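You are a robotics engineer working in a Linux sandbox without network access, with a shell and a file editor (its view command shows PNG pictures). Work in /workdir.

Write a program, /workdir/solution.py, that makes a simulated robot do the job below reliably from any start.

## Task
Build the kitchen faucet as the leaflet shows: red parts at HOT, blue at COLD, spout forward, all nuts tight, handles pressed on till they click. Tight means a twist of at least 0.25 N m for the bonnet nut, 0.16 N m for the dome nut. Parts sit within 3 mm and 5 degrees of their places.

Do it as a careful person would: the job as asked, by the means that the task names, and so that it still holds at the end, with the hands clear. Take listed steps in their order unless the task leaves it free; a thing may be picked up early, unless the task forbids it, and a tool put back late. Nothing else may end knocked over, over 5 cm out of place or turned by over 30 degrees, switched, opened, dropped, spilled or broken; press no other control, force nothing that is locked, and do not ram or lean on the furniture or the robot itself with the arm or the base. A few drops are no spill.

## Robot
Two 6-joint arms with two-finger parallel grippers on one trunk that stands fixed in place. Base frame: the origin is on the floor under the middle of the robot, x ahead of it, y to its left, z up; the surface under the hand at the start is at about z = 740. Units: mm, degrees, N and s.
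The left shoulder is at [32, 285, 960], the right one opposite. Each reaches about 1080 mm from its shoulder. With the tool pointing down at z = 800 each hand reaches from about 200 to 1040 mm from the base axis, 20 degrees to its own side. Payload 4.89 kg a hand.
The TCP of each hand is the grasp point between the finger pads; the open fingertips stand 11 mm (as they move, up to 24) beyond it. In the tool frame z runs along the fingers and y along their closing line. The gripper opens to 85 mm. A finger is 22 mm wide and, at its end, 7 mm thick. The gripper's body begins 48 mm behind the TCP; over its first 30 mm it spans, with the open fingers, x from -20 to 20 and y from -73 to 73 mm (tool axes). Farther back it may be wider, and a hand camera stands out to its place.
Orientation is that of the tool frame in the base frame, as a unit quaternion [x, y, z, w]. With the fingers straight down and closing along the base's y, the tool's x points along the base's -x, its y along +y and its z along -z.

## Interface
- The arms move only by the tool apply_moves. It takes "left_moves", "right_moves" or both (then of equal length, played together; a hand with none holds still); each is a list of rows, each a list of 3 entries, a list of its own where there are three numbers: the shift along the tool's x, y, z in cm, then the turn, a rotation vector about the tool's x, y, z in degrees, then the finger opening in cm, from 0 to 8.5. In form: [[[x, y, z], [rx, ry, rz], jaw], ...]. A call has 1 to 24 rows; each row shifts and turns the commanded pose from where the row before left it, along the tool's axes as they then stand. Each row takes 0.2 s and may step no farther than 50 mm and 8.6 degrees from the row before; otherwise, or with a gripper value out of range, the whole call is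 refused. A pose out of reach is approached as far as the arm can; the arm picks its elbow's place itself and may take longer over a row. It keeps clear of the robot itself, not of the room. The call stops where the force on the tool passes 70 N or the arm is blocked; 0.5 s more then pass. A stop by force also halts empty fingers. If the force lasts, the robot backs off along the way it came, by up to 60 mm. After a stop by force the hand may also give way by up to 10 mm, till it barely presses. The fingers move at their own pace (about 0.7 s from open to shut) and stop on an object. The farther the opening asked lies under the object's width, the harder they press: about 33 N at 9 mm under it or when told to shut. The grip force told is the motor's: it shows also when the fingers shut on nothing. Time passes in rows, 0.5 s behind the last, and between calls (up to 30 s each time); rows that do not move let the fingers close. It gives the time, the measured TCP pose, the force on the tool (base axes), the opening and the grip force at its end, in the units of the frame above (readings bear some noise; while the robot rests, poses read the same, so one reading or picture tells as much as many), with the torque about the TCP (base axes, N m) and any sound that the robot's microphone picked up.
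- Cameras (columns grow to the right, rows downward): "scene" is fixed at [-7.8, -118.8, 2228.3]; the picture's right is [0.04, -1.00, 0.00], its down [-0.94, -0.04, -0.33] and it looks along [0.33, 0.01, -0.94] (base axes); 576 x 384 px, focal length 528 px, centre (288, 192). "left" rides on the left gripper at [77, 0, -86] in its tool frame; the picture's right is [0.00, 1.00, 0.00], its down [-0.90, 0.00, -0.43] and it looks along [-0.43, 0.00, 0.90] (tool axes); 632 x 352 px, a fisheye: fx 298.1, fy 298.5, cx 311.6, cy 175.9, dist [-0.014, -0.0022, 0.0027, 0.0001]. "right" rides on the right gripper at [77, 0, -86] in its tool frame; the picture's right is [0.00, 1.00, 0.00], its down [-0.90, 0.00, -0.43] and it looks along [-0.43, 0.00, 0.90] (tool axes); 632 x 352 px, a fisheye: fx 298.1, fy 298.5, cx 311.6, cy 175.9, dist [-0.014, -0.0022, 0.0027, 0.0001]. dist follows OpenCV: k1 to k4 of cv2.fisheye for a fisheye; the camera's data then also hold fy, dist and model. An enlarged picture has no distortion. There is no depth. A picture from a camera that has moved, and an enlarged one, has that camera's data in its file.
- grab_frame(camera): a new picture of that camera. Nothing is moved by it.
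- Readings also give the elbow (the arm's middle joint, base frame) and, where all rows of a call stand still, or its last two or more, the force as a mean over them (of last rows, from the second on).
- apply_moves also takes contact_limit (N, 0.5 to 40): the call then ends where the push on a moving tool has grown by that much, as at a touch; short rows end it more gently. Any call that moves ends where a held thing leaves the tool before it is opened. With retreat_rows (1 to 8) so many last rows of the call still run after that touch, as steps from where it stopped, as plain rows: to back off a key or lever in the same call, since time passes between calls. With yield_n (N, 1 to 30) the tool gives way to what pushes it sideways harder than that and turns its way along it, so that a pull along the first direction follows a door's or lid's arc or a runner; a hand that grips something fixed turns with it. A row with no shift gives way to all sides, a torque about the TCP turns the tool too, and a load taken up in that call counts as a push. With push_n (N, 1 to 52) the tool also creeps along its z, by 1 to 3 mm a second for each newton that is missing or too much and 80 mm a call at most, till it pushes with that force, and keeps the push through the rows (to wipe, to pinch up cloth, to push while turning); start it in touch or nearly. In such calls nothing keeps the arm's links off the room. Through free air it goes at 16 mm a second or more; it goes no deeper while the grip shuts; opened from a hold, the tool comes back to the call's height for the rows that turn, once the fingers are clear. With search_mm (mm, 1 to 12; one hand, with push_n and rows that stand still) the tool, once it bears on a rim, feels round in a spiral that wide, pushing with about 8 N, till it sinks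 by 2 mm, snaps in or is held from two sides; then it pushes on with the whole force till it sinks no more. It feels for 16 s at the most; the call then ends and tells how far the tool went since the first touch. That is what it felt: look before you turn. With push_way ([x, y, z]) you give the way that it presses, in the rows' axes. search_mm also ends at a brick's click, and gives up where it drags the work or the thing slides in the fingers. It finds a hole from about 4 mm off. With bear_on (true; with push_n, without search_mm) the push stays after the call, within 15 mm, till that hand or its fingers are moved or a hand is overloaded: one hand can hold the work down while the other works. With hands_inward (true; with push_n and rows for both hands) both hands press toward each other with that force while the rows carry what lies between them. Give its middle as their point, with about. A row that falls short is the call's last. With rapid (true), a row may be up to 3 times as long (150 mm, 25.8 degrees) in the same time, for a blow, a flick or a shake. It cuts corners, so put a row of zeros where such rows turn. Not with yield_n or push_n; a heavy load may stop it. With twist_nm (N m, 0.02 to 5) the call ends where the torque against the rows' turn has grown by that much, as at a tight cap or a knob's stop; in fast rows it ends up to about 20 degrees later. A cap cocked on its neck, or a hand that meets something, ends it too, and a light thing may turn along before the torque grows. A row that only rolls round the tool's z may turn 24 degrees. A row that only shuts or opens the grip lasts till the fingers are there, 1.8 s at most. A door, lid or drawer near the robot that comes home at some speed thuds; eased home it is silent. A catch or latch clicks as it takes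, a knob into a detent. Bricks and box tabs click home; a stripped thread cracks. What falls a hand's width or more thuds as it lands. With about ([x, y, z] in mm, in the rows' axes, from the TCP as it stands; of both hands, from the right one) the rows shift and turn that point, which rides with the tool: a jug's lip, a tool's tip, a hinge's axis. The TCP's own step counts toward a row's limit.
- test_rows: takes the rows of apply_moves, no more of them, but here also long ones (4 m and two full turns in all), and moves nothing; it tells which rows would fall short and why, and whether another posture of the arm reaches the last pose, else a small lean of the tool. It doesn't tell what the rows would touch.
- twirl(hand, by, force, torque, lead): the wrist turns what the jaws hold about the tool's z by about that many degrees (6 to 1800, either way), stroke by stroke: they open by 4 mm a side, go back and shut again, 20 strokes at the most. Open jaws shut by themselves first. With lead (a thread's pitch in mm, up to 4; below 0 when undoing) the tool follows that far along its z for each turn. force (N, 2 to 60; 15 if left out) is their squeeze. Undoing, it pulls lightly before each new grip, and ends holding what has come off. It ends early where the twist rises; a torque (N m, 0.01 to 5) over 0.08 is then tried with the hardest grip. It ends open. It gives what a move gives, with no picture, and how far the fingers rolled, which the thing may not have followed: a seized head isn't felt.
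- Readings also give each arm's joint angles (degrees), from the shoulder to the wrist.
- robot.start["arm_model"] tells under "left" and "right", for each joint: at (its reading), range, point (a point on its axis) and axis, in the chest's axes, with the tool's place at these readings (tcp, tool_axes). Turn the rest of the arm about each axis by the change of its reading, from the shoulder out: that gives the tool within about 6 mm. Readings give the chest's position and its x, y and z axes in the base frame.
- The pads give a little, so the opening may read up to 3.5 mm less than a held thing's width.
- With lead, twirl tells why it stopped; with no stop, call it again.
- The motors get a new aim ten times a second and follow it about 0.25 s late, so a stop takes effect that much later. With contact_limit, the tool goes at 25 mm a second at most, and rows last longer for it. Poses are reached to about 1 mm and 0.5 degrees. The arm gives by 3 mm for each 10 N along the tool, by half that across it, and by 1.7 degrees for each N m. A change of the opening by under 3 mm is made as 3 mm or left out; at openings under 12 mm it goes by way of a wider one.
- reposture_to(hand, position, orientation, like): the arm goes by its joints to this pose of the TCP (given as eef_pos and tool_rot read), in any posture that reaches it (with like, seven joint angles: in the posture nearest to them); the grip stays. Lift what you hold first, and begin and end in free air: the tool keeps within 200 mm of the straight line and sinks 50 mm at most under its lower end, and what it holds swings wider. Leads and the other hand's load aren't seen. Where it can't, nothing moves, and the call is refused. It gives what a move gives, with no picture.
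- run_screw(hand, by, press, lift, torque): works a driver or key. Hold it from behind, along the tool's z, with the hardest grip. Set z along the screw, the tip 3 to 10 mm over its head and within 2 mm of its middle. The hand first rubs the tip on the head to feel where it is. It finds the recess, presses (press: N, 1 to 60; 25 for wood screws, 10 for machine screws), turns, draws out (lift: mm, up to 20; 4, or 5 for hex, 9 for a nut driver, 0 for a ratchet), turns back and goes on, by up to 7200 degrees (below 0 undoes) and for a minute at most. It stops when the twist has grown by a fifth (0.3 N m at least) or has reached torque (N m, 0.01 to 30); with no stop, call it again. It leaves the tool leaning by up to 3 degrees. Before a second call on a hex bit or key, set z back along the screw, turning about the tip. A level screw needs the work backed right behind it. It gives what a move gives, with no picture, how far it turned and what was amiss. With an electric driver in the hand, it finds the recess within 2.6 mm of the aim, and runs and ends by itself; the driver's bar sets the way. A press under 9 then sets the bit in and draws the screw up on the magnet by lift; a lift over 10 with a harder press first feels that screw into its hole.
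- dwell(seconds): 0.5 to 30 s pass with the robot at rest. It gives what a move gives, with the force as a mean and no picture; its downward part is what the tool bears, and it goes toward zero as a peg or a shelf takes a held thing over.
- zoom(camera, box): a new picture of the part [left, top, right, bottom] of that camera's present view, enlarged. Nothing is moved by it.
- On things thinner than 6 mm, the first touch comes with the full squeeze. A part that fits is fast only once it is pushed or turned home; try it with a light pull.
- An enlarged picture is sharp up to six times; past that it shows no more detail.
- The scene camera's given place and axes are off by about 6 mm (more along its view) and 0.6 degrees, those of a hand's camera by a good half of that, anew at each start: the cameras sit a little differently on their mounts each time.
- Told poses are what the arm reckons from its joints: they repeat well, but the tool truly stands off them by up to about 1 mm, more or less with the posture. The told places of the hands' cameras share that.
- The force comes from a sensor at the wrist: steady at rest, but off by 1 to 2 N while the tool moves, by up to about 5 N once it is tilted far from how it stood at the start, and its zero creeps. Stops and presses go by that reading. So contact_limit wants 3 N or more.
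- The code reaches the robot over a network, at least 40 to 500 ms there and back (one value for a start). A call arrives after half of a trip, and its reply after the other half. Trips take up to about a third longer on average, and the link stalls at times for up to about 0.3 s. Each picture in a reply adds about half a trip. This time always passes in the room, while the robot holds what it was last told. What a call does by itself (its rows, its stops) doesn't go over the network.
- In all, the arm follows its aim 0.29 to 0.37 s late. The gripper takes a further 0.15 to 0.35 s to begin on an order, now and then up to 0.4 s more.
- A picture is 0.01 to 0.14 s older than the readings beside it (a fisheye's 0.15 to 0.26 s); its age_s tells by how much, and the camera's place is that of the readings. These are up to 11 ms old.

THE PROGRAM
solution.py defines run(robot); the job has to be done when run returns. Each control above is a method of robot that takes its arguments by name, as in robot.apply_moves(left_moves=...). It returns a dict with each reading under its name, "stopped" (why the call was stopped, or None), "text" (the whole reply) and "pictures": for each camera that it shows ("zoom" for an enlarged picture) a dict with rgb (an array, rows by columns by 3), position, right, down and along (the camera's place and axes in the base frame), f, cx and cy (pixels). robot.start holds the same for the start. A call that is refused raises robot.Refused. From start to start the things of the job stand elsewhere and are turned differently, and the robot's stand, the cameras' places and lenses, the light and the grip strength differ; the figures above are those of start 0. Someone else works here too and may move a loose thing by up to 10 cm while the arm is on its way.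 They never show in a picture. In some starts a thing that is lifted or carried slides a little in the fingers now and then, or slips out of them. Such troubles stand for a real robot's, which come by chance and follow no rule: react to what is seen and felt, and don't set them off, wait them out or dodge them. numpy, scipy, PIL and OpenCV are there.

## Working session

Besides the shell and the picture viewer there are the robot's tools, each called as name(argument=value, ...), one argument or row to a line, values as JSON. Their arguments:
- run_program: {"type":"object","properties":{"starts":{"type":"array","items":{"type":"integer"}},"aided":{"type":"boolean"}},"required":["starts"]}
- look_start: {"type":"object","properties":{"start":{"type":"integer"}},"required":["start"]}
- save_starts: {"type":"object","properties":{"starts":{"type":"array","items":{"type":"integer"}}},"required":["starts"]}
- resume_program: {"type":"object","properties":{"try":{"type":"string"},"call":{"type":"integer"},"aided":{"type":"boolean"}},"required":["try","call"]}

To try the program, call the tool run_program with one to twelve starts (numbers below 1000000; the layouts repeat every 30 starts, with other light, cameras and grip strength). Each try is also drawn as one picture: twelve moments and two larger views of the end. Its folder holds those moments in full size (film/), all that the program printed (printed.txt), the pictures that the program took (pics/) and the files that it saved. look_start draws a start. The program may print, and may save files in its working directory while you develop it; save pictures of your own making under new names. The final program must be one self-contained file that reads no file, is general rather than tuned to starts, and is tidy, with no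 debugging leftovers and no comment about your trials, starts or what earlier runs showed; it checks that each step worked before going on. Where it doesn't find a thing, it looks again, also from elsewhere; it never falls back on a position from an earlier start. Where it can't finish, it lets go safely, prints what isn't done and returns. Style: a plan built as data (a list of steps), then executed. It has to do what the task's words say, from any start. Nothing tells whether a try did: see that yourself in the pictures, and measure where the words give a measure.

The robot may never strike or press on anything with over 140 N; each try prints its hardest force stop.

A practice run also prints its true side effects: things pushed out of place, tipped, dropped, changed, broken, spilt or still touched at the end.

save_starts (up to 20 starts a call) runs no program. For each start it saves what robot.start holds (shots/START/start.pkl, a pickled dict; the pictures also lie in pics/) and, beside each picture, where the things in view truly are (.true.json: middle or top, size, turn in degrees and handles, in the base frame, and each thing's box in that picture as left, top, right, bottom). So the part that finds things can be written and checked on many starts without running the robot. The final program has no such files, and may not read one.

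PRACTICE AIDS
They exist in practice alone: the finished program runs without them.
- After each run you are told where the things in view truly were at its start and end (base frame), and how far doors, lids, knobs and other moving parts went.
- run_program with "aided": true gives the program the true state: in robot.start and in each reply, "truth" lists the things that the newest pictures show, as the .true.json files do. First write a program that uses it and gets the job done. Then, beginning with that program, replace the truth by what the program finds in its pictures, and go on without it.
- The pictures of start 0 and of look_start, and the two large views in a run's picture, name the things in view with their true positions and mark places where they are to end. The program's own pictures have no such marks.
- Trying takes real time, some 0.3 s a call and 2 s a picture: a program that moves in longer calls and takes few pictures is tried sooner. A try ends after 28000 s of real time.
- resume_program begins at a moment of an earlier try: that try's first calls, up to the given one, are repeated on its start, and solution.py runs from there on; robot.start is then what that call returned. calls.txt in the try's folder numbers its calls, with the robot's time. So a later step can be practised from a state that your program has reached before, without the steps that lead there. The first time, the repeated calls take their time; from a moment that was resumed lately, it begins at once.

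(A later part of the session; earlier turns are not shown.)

```bash
cd /workdir; cat dev/src/00_head.py dev/src/10_hand.py dev/src/20_shapes.py dev/src/25_parts.py dev/src/28_chart.py | head -c 29000
```

```text
"""Builds the kitchen faucet as its leaflet shows.

Lengths are in mm, angles in degrees, forces in N; places are in the base frame.
"""
import contextlib
import functools
import heapq
import itertools
from dataclasses import dataclass, field

import cv2
import numpy as np
from scipy import ndimage
from scipy.optimize import least_squares
from scipy.spatial.transform import Rotation

TABLE = 740.0
UP = np.array([0.0, 0.0, 1.0])
DOWNWARD = np.diag([-1.0, 1.0, -1.0])


class Setback(Exception):
    """Something did not work out; the step may be tried again."""


# ---------------------------------------------------------------- geometry

def turn(vector):
    """Rotation matrix of a rotation vector."""
    return Rotation.from_rotvec(np.asarray(vector, float), degrees=True).as_matrix()


def turn_of(matrix):
    return Rotation.from_matrix(matrix).as_rotvec(degrees=True)


def unit(vector):
    vector = np.asarray(vector, float)
    return vector / np.maximum(np.linalg.norm(vector, axis=-1, keepdims=True), 1e-9)


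def wrap(angle):
    return (angle + 180.0) % 360.0 - 180.0


def heading(vector):
    return np.degrees(np.arctan2(vector[..., 1], vector[..., 0]))


def angle_between(a, b):
    return np.degrees(np.arccos(np.clip(np.sum(unit(a) * unit(b), -1), -1.0, 1.0)))


def swing(a, b, short=0.0):
    """The least rotation that takes direction a to direction b, or to within short of it."""
    axis = np.cross(a, b)
    if np.linalg.norm(axis) < 1e-6:
        axis = np.cross(a, [0.6, 0.48, 0.64])
    return turn(unit(axis) * max(angle_between(a, b) - short, 0.0))


def at(place, z):
    return np.array([place[0], place[1], z], float)


def gap(a, b):
    """Level distance between places."""
    return np.linalg.norm(np.asarray(a)[..., :2] - np.asarray(b)[..., :2], axis=-1)


def ramp(values, start, end):
    return np.clip((values - start) / (end - start), 0.0, 1.0)


def subdivided(line, step):
    """The points of a line, with more between them so that none is over a step from the next."""
    pieces = [np.linspace(a, b, int(np.linalg.norm(b - a) / step) + 1, endpoint=False) for a, b in zip(line, line[1:])]
    return np.vstack(pieces + [line[-1:]])


def circle_points(circles, count):
    """Points round circles (radius, height) about the z axis."""
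    angles = np.linspace(0, 2 * np.pi, count, endpoint=False)
    return np.vstack([np.stack(np.broadcast_arrays(r * np.cos(angles), r * np.sin(angles), z), -1) for r, z in circles])


def level_grid(middle, half_x, half_y, step, z, yaw=0.0):
    """Points of a level rectangle, rows along its x and columns along its y."""
    x, y = np.meshgrid(np.arange(-half_x, half_x + 1e-6, step), np.arange(-half_y, half_y + 1e-6, step),
                       indexing="ij")
    return at(middle, z) + np.stack([x, y, np.zeros_like(x)], -1) @ turn(UP * yaw).T


def tool(yaw=0.0, lean=0.0):
    """Tool axes with the fingers down; a lean swings their tips away from the camera's side."""
    return turn(UP * yaw) @ turn([0.0, -lean, 0.0]) @ DOWNWARD


def yaw_of(axes):
    """How far tool axes are turned about the vertical, whatever their lean."""
    x, z = axes[..., 0], axes[..., 2]
    return heading(-x - x[..., 2:] * (z - UP) / np.maximum(1 - z[..., 2:], 1e-6))


@dataclass
class Pose:
    """Place and axes of a tool or of a shape's foot; match is how well pictures bore it out."""
    place: np.ndarray
    axes: np.ndarray = field(default_factory=lambda: np.eye(3))
    match: float = 0.0

    @property
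    def axis(self):
        return self.axes[:, 2]

    @property
    def tilt(self):
        return angle_between(self.axis, UP)

    @property
    def sure(self):
        return self.match > 0.55

    @property
    def inverse(self):
        return self.relative(Pose(np.zeros(3)))

    def apply(self, points):
        return self.place + np.asarray(points, float) @ self.axes.T

    def local(self, points):
        return (points - self.place) @ self.axes

    def carrying(self, inner):
        """A pose that is given in this one's axes, in the base frame."""
        return Pose(self.apply(inner.place), self.axes @ inner.axes, inner.match)

    def relative(self, outer):
        """A pose of the base frame in this one's axes."""
        return Pose(self.local(outer.place), self.axes.T @ outer.axes, outer.match)

    def moved(self, twist):
        return Pose(self.place + twist[:3], turn(np.degrees(twist[3:])) @ self.axes, self.match)


def best_of(poses):
    return max(poses, key=lambda pose: pose.match)


# ---------------------------------------------------------------- pictures

CAMERA_PLACE = np.array([76.7, 0.0, -86.1])
CAMERA_AXES = turn([0.0, -25.5, 0.0]) @ np.array([[0.0, -1.0, 0.0], [1.0, 0.0, 0.0], [0.0, 0.0, 1.0]])


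def sample(image, pixels):
    pixels = pixels.astype(np.float32)
    return cv2.remap(image, pixels[..., 0], pixels[..., 1], cv2.INTER_LINEAR, borderMode=cv2.BORDER_REPLICATE)


class View:
    """An enlarged picture of a hand camera, with the hand's pose and opening.

    screens: things that are known to stand in the picture and hide what lies behind them.
    """

    def __init__(self, picture, opening, mount):
        self.rgb = np.asarray(picture["rgb"])
        self.focal = picture["f"]
        self.middle = np.array([picture["cx"], picture["cy"]]) - 0.5
        u, _, v = np.linalg.svd(np.array([picture[key] for key in ("right", "down", "along")]).T)
        self.tool_axes = u @ v @ CAMERA_AXES.T
        self.tool_place = np.array(picture["position"]) - self.tool_axes @ CAMERA_PLACE
        self.opening, self.screens = opening, []
        self.mount_at(mount)

    def smoothed(self, sigma):
        """The picture's square root, which evens out light and shade, blurred by about sigma; and the grain left."""
        return self.blurred(round(2 * np.log2(max(sigma, 0.9))))

    @functools.lru_cache(12)
    def blurred(self, level):
        image = cv2.GaussianBlur(np.sqrt(self.rgb + np.float32(10)), (0, 0), 2 ** (level / 2))
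        return image, float(np.median(np.linalg.norm(np.gradient(image[::5], axis=1), axis=-1)))

    def mount_at(self, mount):
        """Places the camera on the tool, given its shift and turn from the drawing."""
        self.place = self.tool_place + self.tool_axes @ (CAMERA_PLACE + mount[:3])
        self.axes = self.tool_axes @ turn(mount[3:]) @ CAMERA_AXES

    def project(self, points):
        local = (points - self.place) @ self.axes
        return self.middle + self.focal * local[..., :2] / np.maximum(local[..., 2:], 1e-3)

    def on_level(self, pixels, z):
        """Where the rays through the pixels meet the height z."""
        flat = (np.asarray(pixels, float) - self.middle) / self.focal
        rays = np.concatenate([flat, np.ones_like(flat[..., :1])], -1) @ self.axes.T
        return self.place + rays * (z - self.place[2]) / rays[..., 2:]


# ---------------------------------------------------------------- hands

def tip_length(opening):
    """How far the fingertips stand beyond the TCP."""
    return float(np.interp(opening, [10, 20, 30, 40, 50, 60, 70, 85],
                           [24.6, 24.4, 23.8, 22.8, 21.2, 19.2, 16.5, 11.1]))


class Hand:
    """One arm with its gripper and camera.

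    aim: the pose that it was last told, about which the joints' steps scatter the tool.
    held: the pose of its load in the tool's axes.
    """

    def __init__(self, robot, name):
        self.robot, self.name = robot, name
        self.side = 1.0 if name == "left" else -1.0
        self.lens = robot.start["pictures"][name]
        self.base = np.array(robot.start["arm_model"][name]["point"][0])
        self.mount = np.zeros(6)
        self.jaw = 85.0
        self.load = self.held = None
        self.clicks = 0
        self.read(robot.start)

    def read(self, reply):
        self.place = np.array(reply[self.name + "_eef_pos"], float)
        self.axes = Rotation.from_quat(reply[self.name + "_tool_rot"]).as_matrix()
        self.opening = reply[self.name + "_opening"]
        self.clicks += "snap" in reply["text"]
        self.aim = self.pose
        return reply

    def expect(self, aim, travel=0.0):
        """Takes a pose for the aim; the readings count the more against it, the longer the way was."""
        shift, spin = self.place - aim.place, turn_of(aim.axes.T @ self.axes)
        if np.linalg.norm(shift) < 2.5 and np.linalg.norm(spin) < 0.6:
            self.aim = Pose(aim.place + min(0.25 + travel / 150, 1.0) * shift, aim.axes @ turn(0.25 * spin))

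    @property
    def pose(self):
        return Pose(self.place, self.axes)

    @property
    def load_pose(self):
        return self.pose.carrying(self.held)

    @property
    def gripping(self):
        return self.opening > self.jaw + 1.0

    def wrist(self, places, axes):
        """The wrist's middle, its distance from the arm's base, and the heading of the arm's plane."""
        wrists = places - 142.0 * axes[..., 2]
        radius = gap(wrists, self.base)
        return wrists, radius, heading(wrists - self.base) + self.side * np.degrees(np.arcsin(np.minimum(133 / radius, 1)))

    def twist(self, places, axes):
        """How far the wrist stands from the middle of its range."""
        return wrap(yaw_of(axes) - self.wrist(places, axes)[2])

    def strain(self, places, axes):
        """A cost that rises toward the arm's limits and the other shoulder; above 20 it probably can't get there."""
        wrists, radius, _ = self.wrist(places, axes)
        tilt, twist = angle_between(axes[..., 2], -UP), np.abs(self.twist(places, axes))
        spares = [(radius - np.interp(wrists[..., 2], [900, 1000], [280, 215])) / 25, (905 - radius) / 50,
                  (169 - 0.4 * tilt - twist) / 25, (gap(wrists, [147, -317 * self.side]) - 135) / 60]
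        return sum(2 * ramp(spare, 1, 0) + 25 * (spare < 0) - 10 * np.minimum(spare, 0) for spare in spares)

    def between(self, start, end, places, shares):
        """Tool axes on the way between two poses, such that the wrist stays within its range."""
        twists = [self.twist(pose.place, pose.axes) for pose in (start, end)]
        upright = [turn(-UP * yaw_of(pose.axes)) @ pose.axes for pose in (start, end)]
        tilt = turn_of(upright[0].T @ upright[1])
        planes = np.array([self.wrist(pose.place, pose.axes)[2] - self.wrist(pose.place, DOWNWARD)[2]
                           for pose in (start, end)])
        yaws = self.wrist(places, DOWNWARD)[2] + np.interp(shares, [0, 1], twists + planes)
        return turn(yaws[:, None] * UP) @ upright[0] @ turn(shares[:, None] * tilt)

    def rows(self, stops, stride, swivel=8.0):
        """Rows that lead straight from each pose of stops to the next."""
        rows, last = [], self.aim
        for stop in stops:
            shift, spin = stop.place - last.place, turn_of(last.axes.T @ stop.axes)
            count = int(np.ceil(max(np.linalg.norm(shift) / stride, np.linalg.norm(spin) / swivel, 0.5)))
            for k in range(count):
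                axes = last.axes @ turn(spin * k / count)
                rows.append([(shift @ axes / count / 10).tolist(), (spin / count).tolist(), self.jaw / 10])
            last = stop
        return rows

    def reaches(self, stops):
        sparse = stops[:-2:len(stops) // 14 + 1] + stops[-2:]
        try:
            reply = self.robot.test_rows(**{self.name + "_moves": self.rows(sparse, 1000.0, 170.0)})
        except self.robot.Refused:
            return False
        return "fall short" not in reply["text"]

    def play(self, rows, **options):
        for first in range(0, len(rows), 24):
            reply = self.read(self.robot.apply_moves(**{self.name + "_moves": rows[first:first + 24]}, **options))
            if self.load and not self.gripping:
                raise Setback(f"the {self.load.name} slipped out of the {self.name} hand")
            if reply["stopped"]:
                break
        return reply

    def still(self, count):
        return [[[0, 0, 0], [0, 0, 0], self.jaw / 10]] * count

    def follow(self, stops, stride=45.0, leeway=6.0):
        """Moves through free air and comes to rest at the last pose."""
        travel = np.linalg.norm(stops[-1].place - self.place)
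        reply = self.play(self.rows(stops, stride) + self.still(2))
        if reply["stopped"]:
            raise Setback(f"the {self.name} hand was stopped: {reply['stopped']}")
        if np.linalg.norm(self.place - stops[-1].place) > leeway:
            raise Setback(f"the {self.name} hand fell short")
        self.expect(stops[-1], travel)

    def shift(self, vector):
        self.follow([Pose(self.aim.place + vector, self.aim.axes)], 15.0, leeway=25.0)

    def feel(self, vector, limit=4.0):
        """Moves slowly till a touch; tells whether there was one."""
        start, way = self.aim, unit(vector)
        touched = self.play(self.rows([Pose(start.place + vector, start.axes)], 3.0), contact_limit=limit)["stopped"]
        self.expect(Pose(start.place + (way * (way @ (self.place - start.place)) if touched else vector), start.axes))
        return bool(touched)

    def set_jaw(self, opening):
        aim, self.jaw = self.aim, float(np.clip(opening, 0.0, 85.0))
        self.play(self.still(1))
        self.expect(aim)

    def look(self, point, radius):
        """An enlarged picture that shows about that radius round a point."""
        axes = self.axes @ turn(self.mount[3:]) @ CAMERA_AXES
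        local = (point - self.place - self.axes @ (CAMERA_PLACE + self.mount[:3])) @ axes
        off_axis = np.arctan2(np.hypot(*local[:2]), local[2])
        middle = np.array([self.lens["cx"], self.lens["cy"]]) + self.lens["f"] * off_axis * unit(local[:2])
        half = max(self.lens["f"] * np.arctan(radius / np.linalg.norm(local)), 52.0)
        size = np.array(self.lens["rgb"].shape[1::-1])
        half = np.minimum(half, size / 2)
        middle = np.clip(middle, half, size - half)
        box = [int(round(edge)) for edge in (*(middle - half), *(middle + half))]
        return View(self.robot.zoom(camera=self.name, box=box)["pictures"]["zoom"], self.opening, self.mount)


# ---------------------------------------------------------------- shapes and their fit to pictures

def directions(count):
    """Unit vectors spread evenly over the sphere, from the top down."""
    z, angles = np.linspace(1, -1, count), 2.39996 * np.arange(count)
    return np.stack([np.sqrt(1 - z ** 2) * np.cos(angles), np.sqrt(1 - z ** 2) * np.sin(angles), z], -1)


class Shape:
    """A turned part.

    outline: its section as (radius, height), from the foot outward and up.
    circles: the sharp edges and colour borders that show in pictures.
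    tube: points (x, y, z, radius) along a pipe that is joined to it; the core is the shape without it.
    """
    GRAIN = 0.1

    def __init__(self, outline, circles, tube=(), spacing=2.0):
        self.outline = np.array(outline, float)
        self.circles, self.spacing = circles, spacing
        self.radius, self.height = self.outline.max(0)
        section = np.zeros((int(self.height / self.GRAIN) + 3, int(self.radius / self.GRAIN) + 3), np.uint8)
        cv2.fillPoly(section, [np.round(self.outline / self.GRAIN + [0, 1]).astype(np.int32)], 1)
        self.section = cv2.erode(section, np.ones((5, 5))) > 0
        self.tube = np.array(tube, float).reshape(-1, 4)
        self.core = Shape(outline, circles) if tube else self
        self.skeleton = np.vstack([[0, 0, self.height / 2], subdivided(self.tube, 8.0)[:, :3]])
        self.middle = (self.skeleton.min(0) + self.skeleton.max(0)) / 2
        self.size = float(np.linalg.norm(self.surface(3.0) - self.middle, axis=-1).max())

    @functools.cache
    def surface(self, step):
        """Points all over the shape, about a step apart."""
        section = subdivided(np.vstack([self.outline, self.outline[:1]]), step)
        ball = directions(int(1000 / step ** 2))
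        return np.vstack([circle_points(section, int(2 * np.pi * self.radius / step))]
                         + [core[:3] + core[3] * ball for core in subdivided(self.tube, 2 * step)])

    def contains(self, points):
        rows = np.clip(points[..., 2] / self.GRAIN + 1, 0, self.section.shape[0] - 1).astype(int)
        columns = np.hypot(points[..., 0], points[..., 1]) / self.GRAIN
        inside = self.section[rows, np.minimum(columns, self.section.shape[1] - 1).astype(int)]
        for a, b in zip(self.tube, self.tube[1:]):
            share = np.clip((points - a[:3]) @ (b - a)[:3] / np.sum((b - a)[:3] ** 2), 0, 1)[..., None]
            nearest = a + share * (b - a)
            inside |= np.linalg.norm(points - nearest[..., :3], axis=-1) < nearest[..., 3] - 0.7
        return inside

    def hides(self, points, eye):
        sight = points[:, None] + unit(eye - points)[:, None] * np.geomspace(0.4, 70, 26)[:, None]
        return self.contains(sight).any(1)

    def edges(self, eye):
        """Points and tangents of the edges that show from a place, all in the shape's axes."""
        points = [circle_points([(r, z)], max(16, int(2 * np.pi * r / self.spacing))) for r, z in self.circles]
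        tangents = [unit(np.cross(UP, circle)) for circle in points]
        walls = [(np.array([0, 0, a[1], a[0]]), np.array([0, 0, b[1], b[0]]))
                 for a, b in zip(self.outline, self.outline[1:]) if b[1] - a[1] > 2.5 and a[0] == b[0]]
        for a, b in walls + list(zip(self.tube, self.tube[1:])):
            along = unit((b - a)[:3])
            count = max(1, int(np.linalg.norm((b - a)[:3]) / self.spacing))
            core = a + (b - a) * ((np.arange(count) + 0.5) / count)[:, None]
            toward = eye - core[0, :3]
            toward -= along * (toward @ along)
            sine = core[:, 3:] / max(np.linalg.norm(toward), 1e-6)
            if sine.max() < 0.9:
                for way in (1, -1):
                    outward = sine * unit(toward) + way * np.sqrt(1 - sine ** 2) * np.cross(along, unit(toward))
                    points.append(core[:, :3] + core[:, 3:] * outward)
                    tangents.append(np.tile(along, (count, 1)))
        points, tangents = np.concatenate(points), np.concatenate(tangents)
        shown = ~self.hides(points, eye)
        return points[shown], tangents[shown]


def finger_boxes(opening):
    """The gripper as boxes (low corner, high corner) in the tool's axes."""
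    tip, half = tip_length(opening), opening / 2
    right = [([-11.5, half, tip - 40], [11.5, half + 7.5, tip]),
             ([-11.5, half + 7, tip - 45], [11.5, half + 15.5, tip - 7]),
             ([-19.5, half + 4, -60], [19.5, min(half + 30, 73), tip - 36])]
    left = [([a[0], -b[1], a[2]], [b[0], -a[1], b[2]]) for a, b in right]
    return np.array(right + left + [([-38, -64, -110], [30, 64, -50])])


def shown_in(view, points, shape, margin=1.0):
    """Which points of a shape lie in the picture, and neither behind the gripper nor behind another thing."""
    pixels = view.project(points)
    shown = np.all((pixels > 3) & (pixels < np.array(view.rgb.shape[1::-1]) - 4), axis=-1)
    eye = (view.place - view.tool_place) @ view.tool_axes
    rays = (points - view.place) @ view.tool_axes
    rays = np.where(np.abs(rays) < 1e-6, 1e-6, rays)
    for low, high in finger_boxes(view.opening):
        a, b = (low - margin - eye) / rays, (high + margin - eye) / rays
        enter, leave = np.minimum(a, b).max(-1), np.maximum(a, b).min(-1)
        shown &= ~((enter < leave) & (enter < 1) & (leave > 0))
    for screen in view.screens:
        if screen.shape.core is not shape.core:
            shown &= ~screen.shape.core.hides(screen.pose.local(points), screen.pose.local(view.place))
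    return shown


def shown_edges(shape, pose, view):
    points, tangents = shape.edges(pose.local(view.place))
    points, tangents = pose.apply(points), tangents @ pose.axes.T
    shown = shown_in(view, points, shape)
    return points[shown], tangents[shown]


def edge_strength(change, grain):
    change = np.maximum(change - 1.5 * grain, 0)
    return change / (change + 0.3)


def edge_profiles(shape, pose, views, offsets):
    """Edge strength across every shown edge point, and how each point moves with a twist of the pose."""
    strengths, slopes = [], []
    step = offsets[1] - offsets[0]
    for view in views:
        points, tangents = shown_edges(shape, pose, view)
        if not len(points):
            continue
        across = unit(np.cross(tangents, points - view.place))
        pixel = np.linalg.norm(pose.place - view.place) / view.focal
        image, grain = view.smoothed(0.8 * step / pixel)
        lines = points[:, None] + across[:, None] * offsets[:, None]
        colours = sum(sample(image, view.project(lines + shift * pixel * tangents[:, None]))
                      for shift in (-5.0, -2.5, 0.0, 2.5, 5.0)) / 5
        change = np.linalg.norm(np.gradient(colours, axis=1), axis=-1)
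        strengths.append(edge_strength(change * max(1.0, pixel / step), grain * max(1.0, step / pixel)))
        slopes.append(np.hstack([across, np.cross(points - pose.place, across)]))
    if not strengths:
        return np.zeros((1, len(offsets))), np.zeros((1, 6))
    return np.concatenate(strengths), np.concatenate(slopes)


@functools.lru_cache(4)
def edge_maps(view, shrink):
    """Edge strength in eight directions over a shrunk picture; smooth shading counts for nothing."""
    image, grain = view.smoothed(0.8 * shrink)
    down, right = np.gradient(cv2.resize(image, None, fx=1 / shrink, fy=1 / shrink), axis=(0, 1))
    changes = np.array([np.linalg.norm(right * np.cos(angle) + down * np.sin(angle), axis=-1)
                        for angle in np.float32(np.arange(8) * np.pi / 8)])
    strengths = edge_strength(changes - 0.5 * np.roll(changes, 4, 0), grain * shrink)
    return np.pad(strengths - ndimage.grey_opening(strengths, size=(1, 7, 7)), [(0, 0), (1, 1), (1, 1)])


def slides(shape, pose, views, count, reach, rise=0.0, ground=None):
    """The best few distinct shifts of a pose: level within reach, up or down within rise, or resting on a ground."""
    step = max(0.4, (reach + rise) / 16) if reach < 25 else 1.6
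    shifts = level_grid([0, 0], reach, reach, step, 0.0).reshape(-1, 3)
    shifts = np.vstack([shifts + UP * z for z in np.linspace(-rise, rise, 2 * int(0.4 * rise / step) + 1)])
    if ground:
        points = pose.apply(shape.surface(4.0))
        points = points[::len(points) // 100 + 1]
        shifts[:, 2] = np.max(ground.under(points + shifts[:, None]) - points[:, 2], 1)
    scores, total = np.zeros(len(shifts)), 0
    for view in views:
        points, tangents = (every[::len(every) // 150 + 1] for every in shown_edges(shape, pose, view))
        shrink = max(1, round(step * view.focal / np.linalg.norm(pose.place - view.place)))
        maps = edge_maps(view, shrink)
        ways = np.round(heading(view.project(points + tangents) - view.project(points)) / 22.5 + 4).astype(int) % 8
        pixels = np.clip((view.project(points + shifts[:, None]) + 0.5) / shrink + 1, 0, np.array(maps.shape[:0:-1]) - 1)
        scores += maps[ways, pixels[..., 1].astype(int), pixels[..., 0].astype(int)].sum(1)
        total += len(points)
    found = []
    for _ in range(count):
        best = shifts[scores.argmax()]
        found.append(Pose(pose.place + best, pose.axes, float(scores.max()) / max(total, 1)))
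        scores[np.linalg.norm(shifts - best, axis=1) < 2.5 * step] = 0
    return found


LEVEL = np.eye(6)[:2]
SHIFT = np.eye(6)[:3]
FREE = np.eye(6)


def refine(shape, pose, views, freedom=LEVEL, windows=(1.2, 0.8, 0.5, 0.35)):
    """Draws a pose onto the nearest edges, moving it only by the twists in freedom.

    Its match is the share of the edge points that are met, with all directions counting alike.
    """
    damping = np.diag(np.abs(freedom) @ [0.02, 0.02, 0.02, 20, 20, 20])
    pixel = min(np.linalg.norm(pose.place - view.place) / view.focal for view in views)
    for window in windows:
        window = max(window, 1.2 * pixel)
        offsets = np.linspace(-3 * window, 3 * window, 31)
        strengths, slopes = edge_profiles(shape, pose, views, offsets)
        peaks = strengths - ndimage.grey_opening(strengths, size=(1, 21))
        peaks *= strengths >= ndimage.maximum_filter1d(strengths, 3, axis=1)
        peaks[:, [0, -1]] = 0
        ways = np.round(heading(slopes) / 30).astype(int) % 6
        slopes, twist, rows = slopes @ freedom.T, np.zeros(len(freedom)), np.arange(len(peaks))
        for _ in range(8):
            pulls = peaks * np.exp(-0.5 * ((offsets - (slopes @ twist)[:, None]) / window) ** 2)
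            best = pulls.argmax(1)
            before, on, after = (strengths[rows, np.clip(best + k, 0, 30)] for k in (-1, 0, 1))
            fraction = 0.5 * (after - before) / np.maximum(2 * on - before - after, 1e-6)
            targets = offsets[best] + np.clip(fraction, -0.5, 0.5) * (offsets[1] - offsets[0])
            errors = targets - slopes @ twist
            weights = pulls[rows, best] / (1 + (2 * errors / window) ** 2)
            twist = np.linalg.solve(slopes.T * weights @ slopes + damping, slopes.T * weights @ targets)
        pose = pose.moved(twist @ freedom)
    met = (peaks[rows, best] > 0.2) & (np.abs(errors) < window)
    weights = 1 / np.maximum(np.bincount(ways)[ways], 4)
    pose.match = float(met @ weights / max(weights.sum(), 5.5))
    return pose


def seek(shape, pose, views, reach, rise=0.0, freedom=LEVEL, windows=(1.2, 0.8, 0.5, 0.35)):
    """The best fit of a shape within reach of a pose."""
    return best_of(refine(shape, guess, views, freedom, windows) for guess in slides(shape, pose, views, 3, reach, rise))


# ---------------------------------------------------------------- the parts

WASHER = Shape([(3.9, 0), (9.7, 0), (9.7, 5.9), (3.9, 5.9)], [(3.9, 0), (9.7, 0), (9.7, 5.9), (3.9, 5.9)], spacing=1.2)
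CARTRIDGE = Shape(
    [(0, 0), (8.5, 0), (10, 1.5), (10, 14), (13.5, 14), (13.5, 17), (7, 17), (7, 31), (6, 32), (4, 32), (4, 43.5),
     (2.8, 45), (0, 45)],
    [(10, 1.5), (13.5, 14), (13.5, 17), (7, 17), (7, 31), (6, 32), (2.8, 45)], spacing=1.5)
BONNET = Shape([(17, 0), (19.5, 0), (19.5, 14), (18.5, 15), (8, 15), (8, 12), (15.5, 12), (15.5, 1.5)],
               [(19.5, 0), (19.5, 14), (18.5, 15), (8, 15), (8, 12), (17, 0), (15.5, 1.5)])
COVER = Shape([(23, 0), (24.7, 0), (24.7, 31.5), (20.6, 35.5), (7.8, 35.5), (7.8, 33), (21.5, 33), (21.5, 1.5)],
              [(24.7, 0), (24.7, 31.5), (20.6, 35.5), (7.8, 35.5), (23, 0), (21.5, 1.5)])
HANDLE = Shape([(5.3, 0), (12, 0), (12, 6), (22.5, 6), (22.5, 22), (18, 26), (0, 26), (0, 13), (5.3, 13)],
               [(22.5, 6), (22.5, 11), (22.5, 17), (22.5, 22), (12, 26), (5.3, 0), (12, 0), (12, 6)])
RING = Shape([(11.7, 0), (18, 0), (18, 4), (11.7, 4)], [(11.7, 0), (18, 0), (18, 4), (11.7, 4)])
DOME = Shape([(12, 0), (18, 0), (18, 16), (14, 20.5), (8, 22.3), (0, 23), (0, 12), (10.5, 12), (10.5, 1.5)],
             [(18, 0), (18, 16), (12, 0), (10.5, 1.5)])
SPOUT = Shape([(11.7, 0), (19, 0), (19, 30), (11.7, 30)], [(11.7, 0), (19, 0), (19, 30), (11.7, 30)],
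              tube=[(19, 0, 15, 8), (45, 0, 15, 8), (140, 0, 64.6, 8), (158, 0, 63, 8), (165, 0, 56.5, 8),
                    (165, 0, 44, 8), (165, 0, 43.9, 10.5), (165, 0, 31, 10.5)])
VALVE = Shape([(0, 0), (14.8, 0), (14.8, 22.4), (13.5, 24), (11.8, 24), (10.6, 22.6), (10.6, 4), (0, 4)],
              [(14.8, 22.4), (13.5, 24), (11.8, 24), (10.6, 22.6)], spacing=1.5)
POST = Shape([(0, 0), (11, 0), (11, 36.5), (9.4, 37), (9.4, 46), (8, 48), (0, 48)], [(9.4, 46), (8, 48)], spacing=1.2)


# ---------------------------------------------------------------- the chart of the table

GREEN, GREY, WOOD, BRASS, RED, BLUE, BLACK, SEEN, WHITE = range(9)


def chroma(rgb):
    """Redness, blueness and lightness on a logarithmic scale."""
    red, green, blue = np.moveaxis(np.log(rgb + np.float32(6)), -1, 0)
    return np.stack([red - green, blue - green, green], -1)


def tints(rgb):
    """For each paint, which pixels of a close view may show it."""
    red, blue, light = np.moveaxis(chroma(rgb), -1, 0)
    grey = (red < 0.4) & (np.abs(blue) < 0.35)
    return {BRASS: (blue < -0.3) & (red < 0.7), RED: red > 0.35, BLUE: blue > 0.22, GREY: grey,
            BLACK: grey & (light < 4.3), WHITE: grey & (light > 4.6) & (red > -0.17)}


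def colour_classes(view):
    """How far each pixel belongs to each colour, in 255ths, judged against the green table round it."""
    seen = unhidden(view)
    values = chroma(cv2.GaussianBlur(view.rgb, (0, 0), 0.6))
    table = np.median(values[(values[..., 0] < -0.07) & (values[..., 2] > 3.8) & (seen > 0)], axis=0)
    values = values - table
    red, blue, light = np.moveaxis(values, -1, 0)
    for _ in range(2):
        bare = (seen * (red + blue < 0.08) * (np.abs(red - blue) < 0.25) * (light > -1.0)).astype(np.float32)
        nearby = cv2.stackBlur(np.dstack([bare[..., None] * values, bare]), (121, 121))
        red, blue, light = n
```

```bash
cd /workdir; cat dev/src/28_chart.py dev/src/30_calib.py dev/src/35_room.py | head -c 29900
```

```text
# ---------------------------------------------------------------- the chart of the table

GREEN, GREY, WOOD, BRASS, RED, BLUE, BLACK, SEEN, WHITE = range(9)


def chroma(rgb):
    """Redness, blueness and lightness on a logarithmic scale."""
    red, green, blue = np.moveaxis(np.log(rgb + np.float32(6)), -1, 0)
    return np.stack([red - green, blue - green, green], -1)


def tints(rgb):
    """For each paint, which pixels of a close view may show it."""
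    red, blue, light = np.moveaxis(chroma(rgb), -1, 0)
    grey = (red < 0.4) & (np.abs(blue) < 0.35)
    return {BRASS: (blue < -0.3) & (red < 0.7), RED: red > 0.35, BLUE: blue > 0.22, GREY: grey,
            BLACK: grey & (light < 4.3), WHITE: grey & (light > 4.6) & (red > -0.17)}


def colour_classes(view):
    """How far each pixel belongs to each colour, in 255ths, judged against the green table round it."""
    seen = unhidden(view)
    values = chroma(cv2.GaussianBlur(view.rgb, (0, 0), 0.6))
    table = np.median(values[(values[..., 0] < -0.07) & (values[..., 2] > 3.8) & (seen > 0)], axis=0)
    values = values - table
    red, blue, light = np.moveaxis(values, -1, 0)
    for _ in range(2):
        bare = (seen * (red + blue < 0.08) * (np.abs(red - blue) < 0.25) * (light > -1.0)).astype(np.float32)
        nearby = cv2.stackBlur(np.dstack([bare[..., None] * values, bare]), (121, 121))
        red, blue, light = np.moveaxis(values - nearby[..., :3] / (nearby[..., 3:] + 0.02), -1, 0)
    plain = ramp(red - blue, 0.5, 0.36) * ramp(blue, 0.35, 0.25)
    classes = [
        ramp(red + blue, 0.11, 0.06) * plain,
        ramp(red + blue, 0.06, 0.11) * plain * ramp(light, -1.0, -0.7),
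        ramp(red - blue, 0.36, 0.5) * ramp(red, 0.9, 0.7) * ramp(blue, -0.7, -0.5),
        ramp(blue, -0.5, -0.8) * ramp(red, 1.1, 0.8),
        ramp(red, 0.65, 0.9),
        ramp(blue, 0.25, 0.45),
        ramp(red + blue, 0.02, 0.1) * plain * ramp(light, -0.55, -0.9),
        np.ones_like(light)]
    return np.stack([(255 * share).astype(np.uint8) * seen for share in classes], -1)


def unhidden(view):
    """A mask of the pixels that the gripper leaves free."""
    mask = np.ones(view.rgb.shape[:2], np.uint8)
    for low, high in finger_boxes(view.opening):
        corners = np.array(list(itertools.product(*zip(np.maximum(low - 3, [-99, -99, -70]), high + 3))))
        pixels = view.project(view.tool_place + corners @ view.tool_axes.T)
        cv2.fillConvexPoly(mask, cv2.convexHull(np.clip(pixels, -9000, 9000).astype(np.int32)), 0)
    return mask


def band(inner, outer):
    return lambda x, y: (np.hypot(x, y) >= inner) & (np.hypot(x, y) <= outer)


def patch(middle_x, middle_y, half_x, half_y):
    return lambda x, y: (np.abs(x - middle_x) <= half_x) & (np.abs(y - middle_y) <= half_y)


def frame(half_x, half_y, width):
    outer, inner = patch(0, 0, half_x + width, half_y + width), patch(0, 0, half_x, half_y)
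    return lambda x, y: outer(x, y) & ~inner(x, y)


class Chart:
    """The colours of several views, laid onto level planes and fused."""

    def __init__(self, views):
        self.views = views
        self.classes = [colour_classes(view) for view in views]

    def colours(self, points):
        """Colour classes at points (rows, columns, 3); views from straight above count most."""
        total = np.zeros(points.shape[:2] + (SEEN + 1,), np.float32)
        for view, classes in zip(self.views, self.classes):
            pixels = view.project(points).astype(np.float32)
            weight = np.exp(-np.linalg.norm((points - view.place)[..., :2], axis=-1) / 45).astype(np.float32)
            for first in (0, 4):
                total[..., first:first + 4] += weight[..., None] * cv2.remap(
                    classes[..., first:first + 4], pixels[..., 0], pixels[..., 1], cv2.INTER_LINEAR)
        return total / np.maximum(total[..., SEEN:], 2e-3)

    def search(self, pattern, z, yaws, extent, allowed):
        """The pose of a flat pattern at the height z, first roughly anywhere and then finely."""
        middle, half, step, spin = at([600, 0], z), (500, 720), 6.0, 6.0
        for _ in range(2):
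            grid = level_grid(middle, *half, step, z)
            colours = self.colours(grid)
            barred, best = ~allowed(grid), None
            for yaw in np.arange(yaws[0], yaws[1] + 0.1, spin):
                scores = correlate(colours, pattern, step, extent, yaw) - barred
                if best is None or scores.max() > best.match:
                    best = Pose(grid.reshape(-1, 3)[scores.argmax()], turn(UP * yaw), float(scores.max()))
            yaw = heading(best.axes[:, 0])
            middle, half, step, spin, yaws = best.place, (extent + 14,) * 2, 2.0, 1.0, (yaw - 5, yaw + 5)
        return best


def correlate(colours, pattern, step, extent, yaw=0.0):
    """Scores a pattern, a list of (region, {colour: weight}), at every point of a grid."""
    half = step * np.ceil(extent / step)
    x, y, _ = np.moveaxis(level_grid([0, 0], half, half, step, 0.0, -yaw), -1, 0)
    kernels = {}
    for region, weights in pattern:
        inside = region(x, y).astype(np.float32)
        for colour, weight in weights.items():
            kernels[colour] = kernels.get(colour, 0) + inside * (weight / max(float(inside.sum()), 1.0))
    return sum(cv2.filter2D(colours[..., colour], -1, kernel, borderType=cv2.BORDER_CONSTANT)
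               for colour, kernel in kernels.items())


# ---------------------------------------------------------------- camera calibration

BLOCK_TOP = TABLE + 36.0
WORDS = {"HOT": np.float32([1.0, -1.3, 0.3]), "COLD": np.float32([-1.0, 0.0, 1.0])}


def letters(view, word, place, yaw):
    """Pixels of the middles of a word's letters in reading order, or None."""
    step = 0.2
    grid = level_grid(place, 22, 52, step, BLOCK_TOP, yaw)
    patch = sample(view.rgb, view.project(grid)).astype(np.float32)
    patch /= np.percentile(patch, 70, axis=(0, 1))
    ink = cv2.GaussianBlur(patch @ WORDS[word], (0, 0), 1.0)
    ink -= np.median(ink)
    inked = (ink > 0.5 * cv2.dilate(ink, np.ones((17, 17)))) & (ink > 0.35 * np.percentile(ink, 97.5))
    count, labels, stats, middles = cv2.connectedComponentsWithStats(inked.astype(np.uint8))
    found = [k for k in range(1, count) if 25 < stats[k, cv2.CC_STAT_AREA] * step ** 2 < 200
             and 10 < stats[k, cv2.CC_STAT_HEIGHT] * step < 25]
    if len(found) != len(word):
        return None
    found.sort(key=lambda k: -middles[k, 0])
    return view.project(np.array([grid[labels == k].mean(0) for k in found]))


def solve_mount(sightings):
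    """The camera's mount that makes the sightings (view, word, pixels) of the letters agree."""
    def errors(mount):
        for view, _, _ in sightings:
            view.mount_at(mount)
        places = [(word, view.on_level(pixels, BLOCK_TOP)[:, :2]) for view, word, pixels in sightings]
        return [(place - np.mean([p for w, p in places if w == word], 0)).ravel() for word, place in places]

    def misfit(mount):
        return np.concatenate(errors(mount) + [mount * [0.02, 0.02, 0.01, 0.2, 0.2, 0.2]])

    while len(sightings) >= 6:
        mount = least_squares(misfit, least_squares(misfit, np.zeros(6)).x, loss="soft_l1", f_scale=0.2).x
        spreads = [np.sqrt(np.mean(error ** 2)) for error in errors(mount)]
        if max(spreads) < 0.5:
            return mount
        sightings = [sighting for sighting, spread in zip(sightings, spreads) if spread < max(spreads)]
    raise Setback("the letters on the body are not seen well enough")


# ---------------------------------------------------------------- what stands where

@dataclass(frozen=True, eq=False)
class Part:
    """A kind of part.

    wall: width, lowest and highest level of the wall that is gripped.
    bite: the fingertips' level in a straight grip.
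    pattern: its colours from above, at the given level.
    paint: for each of its colours, circles (radius, height) that bear it.
    """
    name: str
    shape: Shape
    count: int
    wall: tuple
    bite: float
    level: float
    pattern: list
    paint: dict
    reversible: bool = False


def coloured_parts(word, colour):
    return (Part(word + " handle", HANDLE, 1, (45.0, 6, 22), 8.0, 26,
                 [(band(0, 10), {colour: 1.0}), (band(15, 21), {GREY: 0.2, GREEN: -0.5, BRASS: -1.5})],
                 {colour: [(4, 26), (9, 26), (22.5, 14)], GREY: [(15, 26), (9, 0), (17, 6)]}),
            Part(word + " cartridge", CARTRIDGE, 1, (14.0, 17, 31), 20.0, 26,
                 [(band(0, 7), {colour: 1.1}), (band(0, 14), {BRASS: 0.6, GREY: -0.6}), (band(19, 24), {BRASS: -1.0})],
                 {colour: [(7, 21), (7, 28)], BRASS: [(5, 0), (10, 7), (11, 17), (1.5, 45)]}))


HOT_HANDLE, HOT_CARTRIDGE = coloured_parts("hot", RED)
COLD_HANDLE, COLD_CARTRIDGE = coloured_parts("cold", BLUE)
BONNET_NUT = Part("bonnet nut", BONNET, 2, (39.0, 0, 14), 4.0, 16,
                  [(band(10, 18), {BRASS: 1.0}), (band(0, 6), {RED: -0.5, BLUE: -0.5}), (band(24, 28), {BRASS: -1.0})],
                  {BRASS: [(11, 15), (16, 15), (19.5, 7), (15.5, 7), (12, 12)]})
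VALVE_COVER = Part("valve cover", COVER, 2, (49.4, 0, 31), 15.0, 34,
                   [(band(10, 17), {GREY: 0.4, BLACK: 0.3}), (band(19, 24), {GREY: 0.5, BLACK: 0.4}),
                    (band(0, 6), {BLACK: 0.2}), (band(33, 39), {GREEN: 0.8, WOOD: 0.8}), (band(0, 9), {SEEN: -0.8})],
                   {GREY: [(11, 35.5), (17, 35.5), (24.7, 16), (15, 33)]})
DOME_NUT = Part("dome nut", DOME, 1, (36.0, 0, 16), 4.0, 16,
                [(band(0, 8), {GREY: 0.5, BLACK: 0.3}), (band(9, 16), {GREY: 0.5, BLACK: 0.3}),
                 (band(21, 27), {GREY: -1.0})],
                {GREY: [(4, 22.7), (11, 21.4), (18, 8), (15, 0)]})
SLIP_RING = Part("slip ring", RING, 2, (36.0, 0, 4), -0.3, 6,
                 [(band(12.5, 17), {GREY: 1.0}), (band(0, 8), {GREY: -0.7}), (band(21, 26), {GREY: -0.7})],
                 {WHITE: [(13.5, 4), (16.5, 4), (13.5, 0), (16.5, 0), (18, 2)]}, True)
SEAT_WASHER = Part("seat washer", WASHER, 2, (19.4, 0, 6), 1.6, 6,
                   [(band(0, 8), {BLACK: 1.1, GREY: 0.6}), (band(13, 18), {BLACK: -1.0, GREY: -1.0})],
                   {BLACK: [(5.5, 5.9), (8, 5.9), (5.5, 0), (8, 0), (9.7, 3)]}, True)
SWING_SPOUT = Part("swing spout", SPOUT, 1, (17.9, 0, 0), 0.0, 45,
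                   [(patch(0, 0, 80, 10), {GREY: 1.3}), (patch(0, 28, 80, 6), {GREY: -1.3}),
                    (patch(0, -28, 80, 6), {GREY: -1.3})],
                   {GREY: [(15, 0), (15, 30), (19, 15)]})
TURNED_PARTS = (HOT_HANDLE, COLD_HANDLE, BONNET_NUT, HOT_CARTRIDGE, COLD_CARTRIDGE, SLIP_RING, VALVE_COVER, DOME_NUT,
                SEAT_WASHER)

BODY_PATTERN = [(patch(0, 0, 73, 158), {GREEN: -1.0, WOOD: -1.0}), (frame(60, 145, 13), {GREY: 0.5}),
                (frame(77, 162, 12), {GREEN: 0.5}), (patch(-51, 99, 8, 26), {RED: 0.5}),
                (patch(-51, -99, 8, 26), {BLUE: 0.5})]
BOARD_PATTERN = [(frame(26, 122, 8), {WOOD: 0.5}), (patch(0, 0, 34, 130), {WOOD: 0.5, GREEN: -1.0}),
                 (frame(34, 130, 8), {WOOD: -0.8})]
REST_PATTERN = [(frame(100, 22, 8), {WOOD: 0.5}), (patch(0, 0, 108, 30), {WOOD: 0.5, GREEN: -1.0}),
                (frame(108, 30, 8), {WOOD: -0.8})]
LEAFLET_PATTERN = [(patch(12, 0, 12, 210), {GREY: 0.5, GREEN: -0.5}), (patch(-8, 0, 8, 210), {GREEN: 0.3, GREY: -0.3}),
                   (patch(12, 220, 12, 10), {GREEN: 0.2}), (patch(12, -220, 12, 10), {GREEN: 0.2})]

SEATS = {"HOT": 100.0, "POST": 0.0, "COLD": -100.0}
DECK = TABLE + 50.0
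BLOCKS = {"body": [(0, 0, 75, 160, 36), (0, 0, 30, 130, 50)],
          "board": [(0, 0, 34, 130, 6), (0, 0, 9.5, 130, 15)],
          "rest": [(0, 0, 108, 30, 12), (-87.5, 0, 15, 16, 46), (77.5, 0, 10.5, 10.5, 35)],
          "leaflet": [(97, 0, 97 - 12 * k, 210, 33 * (k + 1)) for k in range(8)]}


@dataclass(eq=False)
class Thing:
    """Something loose where it was seen; part is None where it is not known which."""
    part: Part
    pose: Pose
    shape: Shape = None

    def __post_init__(self):
        self.shape = self.shape or self.part.shape

    @property
    def middle(self):
        return self.pose.apply(self.shape.middle)

    @property
    def top(self):
        return self.pose.place[2] + self.shape.height


@dataclass(frozen=True)
class Fitting:
    """A part on its seat, with the levels of its foot when it is let go and when it is home."""
    part: Part
    seat: str
    release: float
    home: float


def disc(radius):
    return cv2.getStructuringElement(cv2.MORPH_ELLIPSE, (2 * radius + 1, 2 * radius + 1))


class Terrain:
    """A height map of the table top with a grain of 1 mm."""
    CORNER = np.array([0.0, -900.0])

    def __init__(self, heights=TABLE):
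        self.heights = np.array(np.broadcast_to(heights, (1300, 1800)), np.float32)

    def cells(self, points):
        cells = np.clip(points[..., :2] - self.CORNER + 0.5, 0, np.array(self.heights.shape) - 1).astype(int)
        return cells[..., 0], cells[..., 1]

    def under(self, points):
        return self.heights[self.cells(np.asarray(points, float))]

    def add(self, points):
        np.maximum.at(self.heights, self.cells(points), points[..., 2].astype(np.float32))

    def widened(self, margin):
        return Terrain(cv2.dilate(self.heights, disc(margin) if margin < 10 else np.ones((2 * margin + 1,) * 2)))


class Room:
    """The furniture, the loose things and the fittings that are mounted."""

    def __init__(self):
        self.furniture, self.seats, self.loose, self.mounted = {}, {}, [], []
        self.ground, self.inset = Terrain(TABLE + 280), Terrain()

    def on_seat(self, name, level):
        """The pose of something on a seat, with its x forward."""
        return Pose(at(self.seats[name], level), turn(UP * (heading(self.seats["HOT"] - self.seats["COLD"]) + 90)))

    def fixtures(self):
        bare = [Thing(None, self.on_seat(name, DECK), POST if name == "POST" else VALVE) for name in self.seats]
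        return bare + [Thing(fitting.part, self.on_seat(fitting.seat, fitting.home)) for fitting in self.mounted]

    def terrain(self, aside=None):
        terrain = Terrain(self.ground.heights)
        for thing in self.fixtures() + self.loose:
            if thing is not aside:
                terrain.add(thing.pose.apply(thing.shape.surface(0.7)))
        return terrain

    def footing(self):
        """The terrain that a loose part may have come to rest on."""
        terrain = Terrain(self.ground.heights)
        for thing in self.fixtures():
            terrain.add(thing.pose.apply(thing.shape.core.surface(0.7)))
        return terrain

    def bears(self, shape, pose):
        """Whether a shape could rest in a pose: on the furniture or a fixture, and not sunk into it."""
        def sunk(points):
            return sum(thing.shape.core.contains(thing.pose.local(points)).mean() for thing in self.fixtures())

        points = pose.apply(shape.surface(2.0))
        heights = points[:, 2] - self.ground.under(points)
        floor = TABLE if self.clear_of("body", pose.place, -shape.size) else BLOCK_TOP
        return (heights.min() < 3 or sunk(points - 3 * UP) > 0) and sunk(points) < 0.12 and points[:, 2].min() > floor - 4

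    def fixtures_near(self, place):
        return [thing for thing in self.fixtures() if gap(thing.pose.place, place) < 60]

    def is_fixture(self, thing):
        return any(other.part is thing.part and np.linalg.norm(other.middle - thing.middle) < 6 for other in self.fixtures())

    def peak_of(self, seat):
        """The thing that stands highest on a seat."""
        return max(self.fixtures_near(self.seats[seat]), key=lambda thing: thing.top)

    def free_spots(self, near):
        """Bare places on the table, and a map of the distance from all that stands on it or is to."""
        terrain = self.terrain()
        terrain.add(self.on_seat("POST", DECK).apply(SPOUT.surface(3.0)))
        bare = (terrain.heights < TABLE + 1) & (self.inset.heights > 0)
        clearance = Terrain(cv2.distanceTransform(bare.astype(np.uint8), cv2.DIST_L2, 5))
        spots = level_grid(near, 600, 700, 20.0, TABLE).reshape(-1, 3)
        return spots[clearance.under(spots) > 35], clearance

    def clear_of(self, name, points, margin):
        if name not in self.furniture:
            return np.ones(points.shape[:-1], bool)
        x, y, _ = np.moveaxis(self.furniture[name].local(points), -1, 0)
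        middle_x, middle_y, half_x, half_y, _ = BLOCKS[name][0]
        return ~patch(middle_x, middle_y, half_x + margin, half_y + margin)(x, y)

    def read_furniture(self, chart):
        def find(name, pattern, z, yaws, extent, allowed):
            pose = chart.search(pattern, z, yaws, extent, allowed)
            if pose.match > 0.45:
                self.furniture[name] = pose
            elif name == "body":
                raise Setback("the faucet body is not seen")

        find("body", BODY_PATTERN, BLOCK_TOP, (-60, 60), 196, lambda grid: grid[..., 0] > 250)
        self.seats = {name: self.furniture["body"].apply([0.0, y, 0.0]) for name, y in SEATS.items()}
        find("board", BOARD_PATTERN, TABLE + 7, (-90, 84), 146, lambda grid: self.clear_of("body", grid, 20))
        find("rest", REST_PATTERN, TABLE + 12, (-90, 84), 124, lambda grid: self.clear_of("board", grid, 20))
        find("leaflet", LEAFLET_PATTERN, TABLE, (-48, 48), 232, lambda grid: grid[..., 0] > self.seats["POST"][0])
        self.ground = Terrain()
        for name, pose in self.furniture.items():
            for x, y, half_x, half_y, height in BLOCKS[name]:
                self.ground.add(level_grid(pose.apply([x, y, 0]), half_x, half_y, 0.7, TABLE + height,
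                                           heading(pose.axes[:, 0])))
        grid = level_grid([649, 0], 648, 898, 4.0, TABLE + 10)
        colours = chart.colours(grid)
        bulky = (cv2.blur(colours[..., GREEN] + colours[..., WOOD], (5, 5)) < 0.5) & self.clear_of("body", grid, 16)
        bulky = ndimage.binary_opening(bulky, disc(8), border_value=1) | ~self.clear_of("leaflet", grid, 0)
        regions, _ = ndimage.label(~bulky)
        table = ndimage.binary_opening(regions == np.bincount(regions[~bulky]).argmax(), disc(6))
        inset = 4.0 * ndimage.distance_transform_edt(table & (grid[..., 0] < self.seats["POST"][0] + 330))
        self.inset = Terrain(cv2.resize(inset, self.ground.heights.shape[::-1]))

    def missing(self, part):
        return part.count - sum(fitting.part is part for fitting in self.mounted)

    def read_parts(self, chart):
        """Finds the parts that are still loose, and whatever else lies about."""
        grid = level_grid([600, 0], 480, 700, 2.0, TABLE)
        free = self.inset.under(grid) > 8
        grid[..., 2] = np.minimum(cv2.medianBlur(self.ground.under(grid), 5), DECK)
        grid[..., 2][~self.clear_of("board", grid, 4)] = TABLE + 12
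        self.loose = []

        def strike(thing, margin=7.0):
            for point in thing.pose.apply(thing.shape.skeleton):
                free[gap(grid, point) < thing.shape.radius + margin] = False

        def note(thing):
            self.loose.append(thing)
            strike(thing)

        for fixture in self.fixtures():
            strike(fixture, 17.0)
        if self.missing(SWING_SPOUT) and (pose := self.find_spout(chart)).match > 0.4:
            note(Thing(SWING_SPOUT, pose))
        layers = {level: chart.colours(grid + UP * level) for level in {part.level for part in TURNED_PARTS}}
        for part in TURNED_PARTS:
            scores = correlate(layers[part.level], part.pattern, 2.0, 40)
            for _ in range(self.missing(part)):
                best = np.unravel_index(np.argmax(scores * free), scores.shape)
                if scores[best] * free[best] > 0.45:
                    note(Thing(part, self.standing_at(grid[best], float(scores[best]))))
        for thing in self.loose:
            strike(thing, 12.0)
        colours = layers[6]
        coloured = colours[..., [BRASS, RED, BLUE]].sum(-1) + colours[..., BLACK] * (grid[..., 2] < DECK)
        odd = np.where(self.clear_of("body", grid, 16), colours[..., SEEN] - colours[..., GREEN] - colours[..., WOOD],
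                       coloured * ~self.clear_of("body", grid, -4))
        blobs, count = ndimage.label(ndimage.binary_opening((odd > 0.7) & free, np.ones((3, 3))))
        for blob in (grid[blobs == k + 1] for k in range(count)):
            if 35 < len(blob) < 1000 and self.inset.under(blob).min() > 14:
                note(Thing(None, self.standing_at(blob.mean(0)), WASHER if len(blob) < 120 else BONNET))

    def standing_at(self, place, match=0.0):
        return Pose(at(place, np.percentile(self.ground.under(level_grid(place, 8, 8, 2.0, TABLE)), 70)), match=match)

    def find_spout(self, chart):
        """The spout's pose that lays its middle line on metal in all views."""
        bar = chart.search(SWING_SPOUT.pattern, TABLE + 40, (-90, 84), 90,
                           lambda grid: self.clear_of("body", grid, 8) & (self.inset.under(grid) > 25))
        near = sorted(zip(chart.views, chart.classes), key=lambda pair: gap(pair[0].place, bar.place))[:5]
        metals = [classes[..., [GREY, BLACK, SEEN]] @ np.float32([1, 0.5, -0.5]) / 255 + 0.5 for _, classes in near]
        points = np.vstack([SPOUT.skeleton[1:], circle_points([(15.5, 4), (15.5, 26)], 8)])

        def fit(pose, sigma):
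            blurred = [cv2.GaussianBlur(metal, (0, 0), sigma) for metal in metals]

            def moved(twist):
                return pose.moved(twist * [1, 1, 1, 0.02, 0.01, 0.01])

            def misfit(twist):
                placed = moved(twist).apply(points)
                return np.concatenate([1 - ndimage.map_coordinates(image, view.project(placed).T[::-1], order=1, cval=0.5)
                                       for (view, _), image in zip(near, blurred)])

            result = least_squares(misfit, np.zeros(6), max_nfev=30)
            return Pose(moved(result.x).place, moved(result.x).axes, 1 - float(result.fun.mean()))

        fits = []
        for yaw, roll in itertools.product((0, 180), (-80, 0, 80)):
            axes = bar.axes @ turn(UP * yaw) @ turn([roll, 0, 0]) @ turn([0, 12, 0])
            pose = Pose(at(bar.place, TABLE + (35 if roll == 0 else 20)) - axes @ [75, 0, 36], axes)
            for sigma in (7.0, 3.5, 1.5):
                pose = fit(pose, sigma)
            fits.append(pose)
        return best_of(fits)
```

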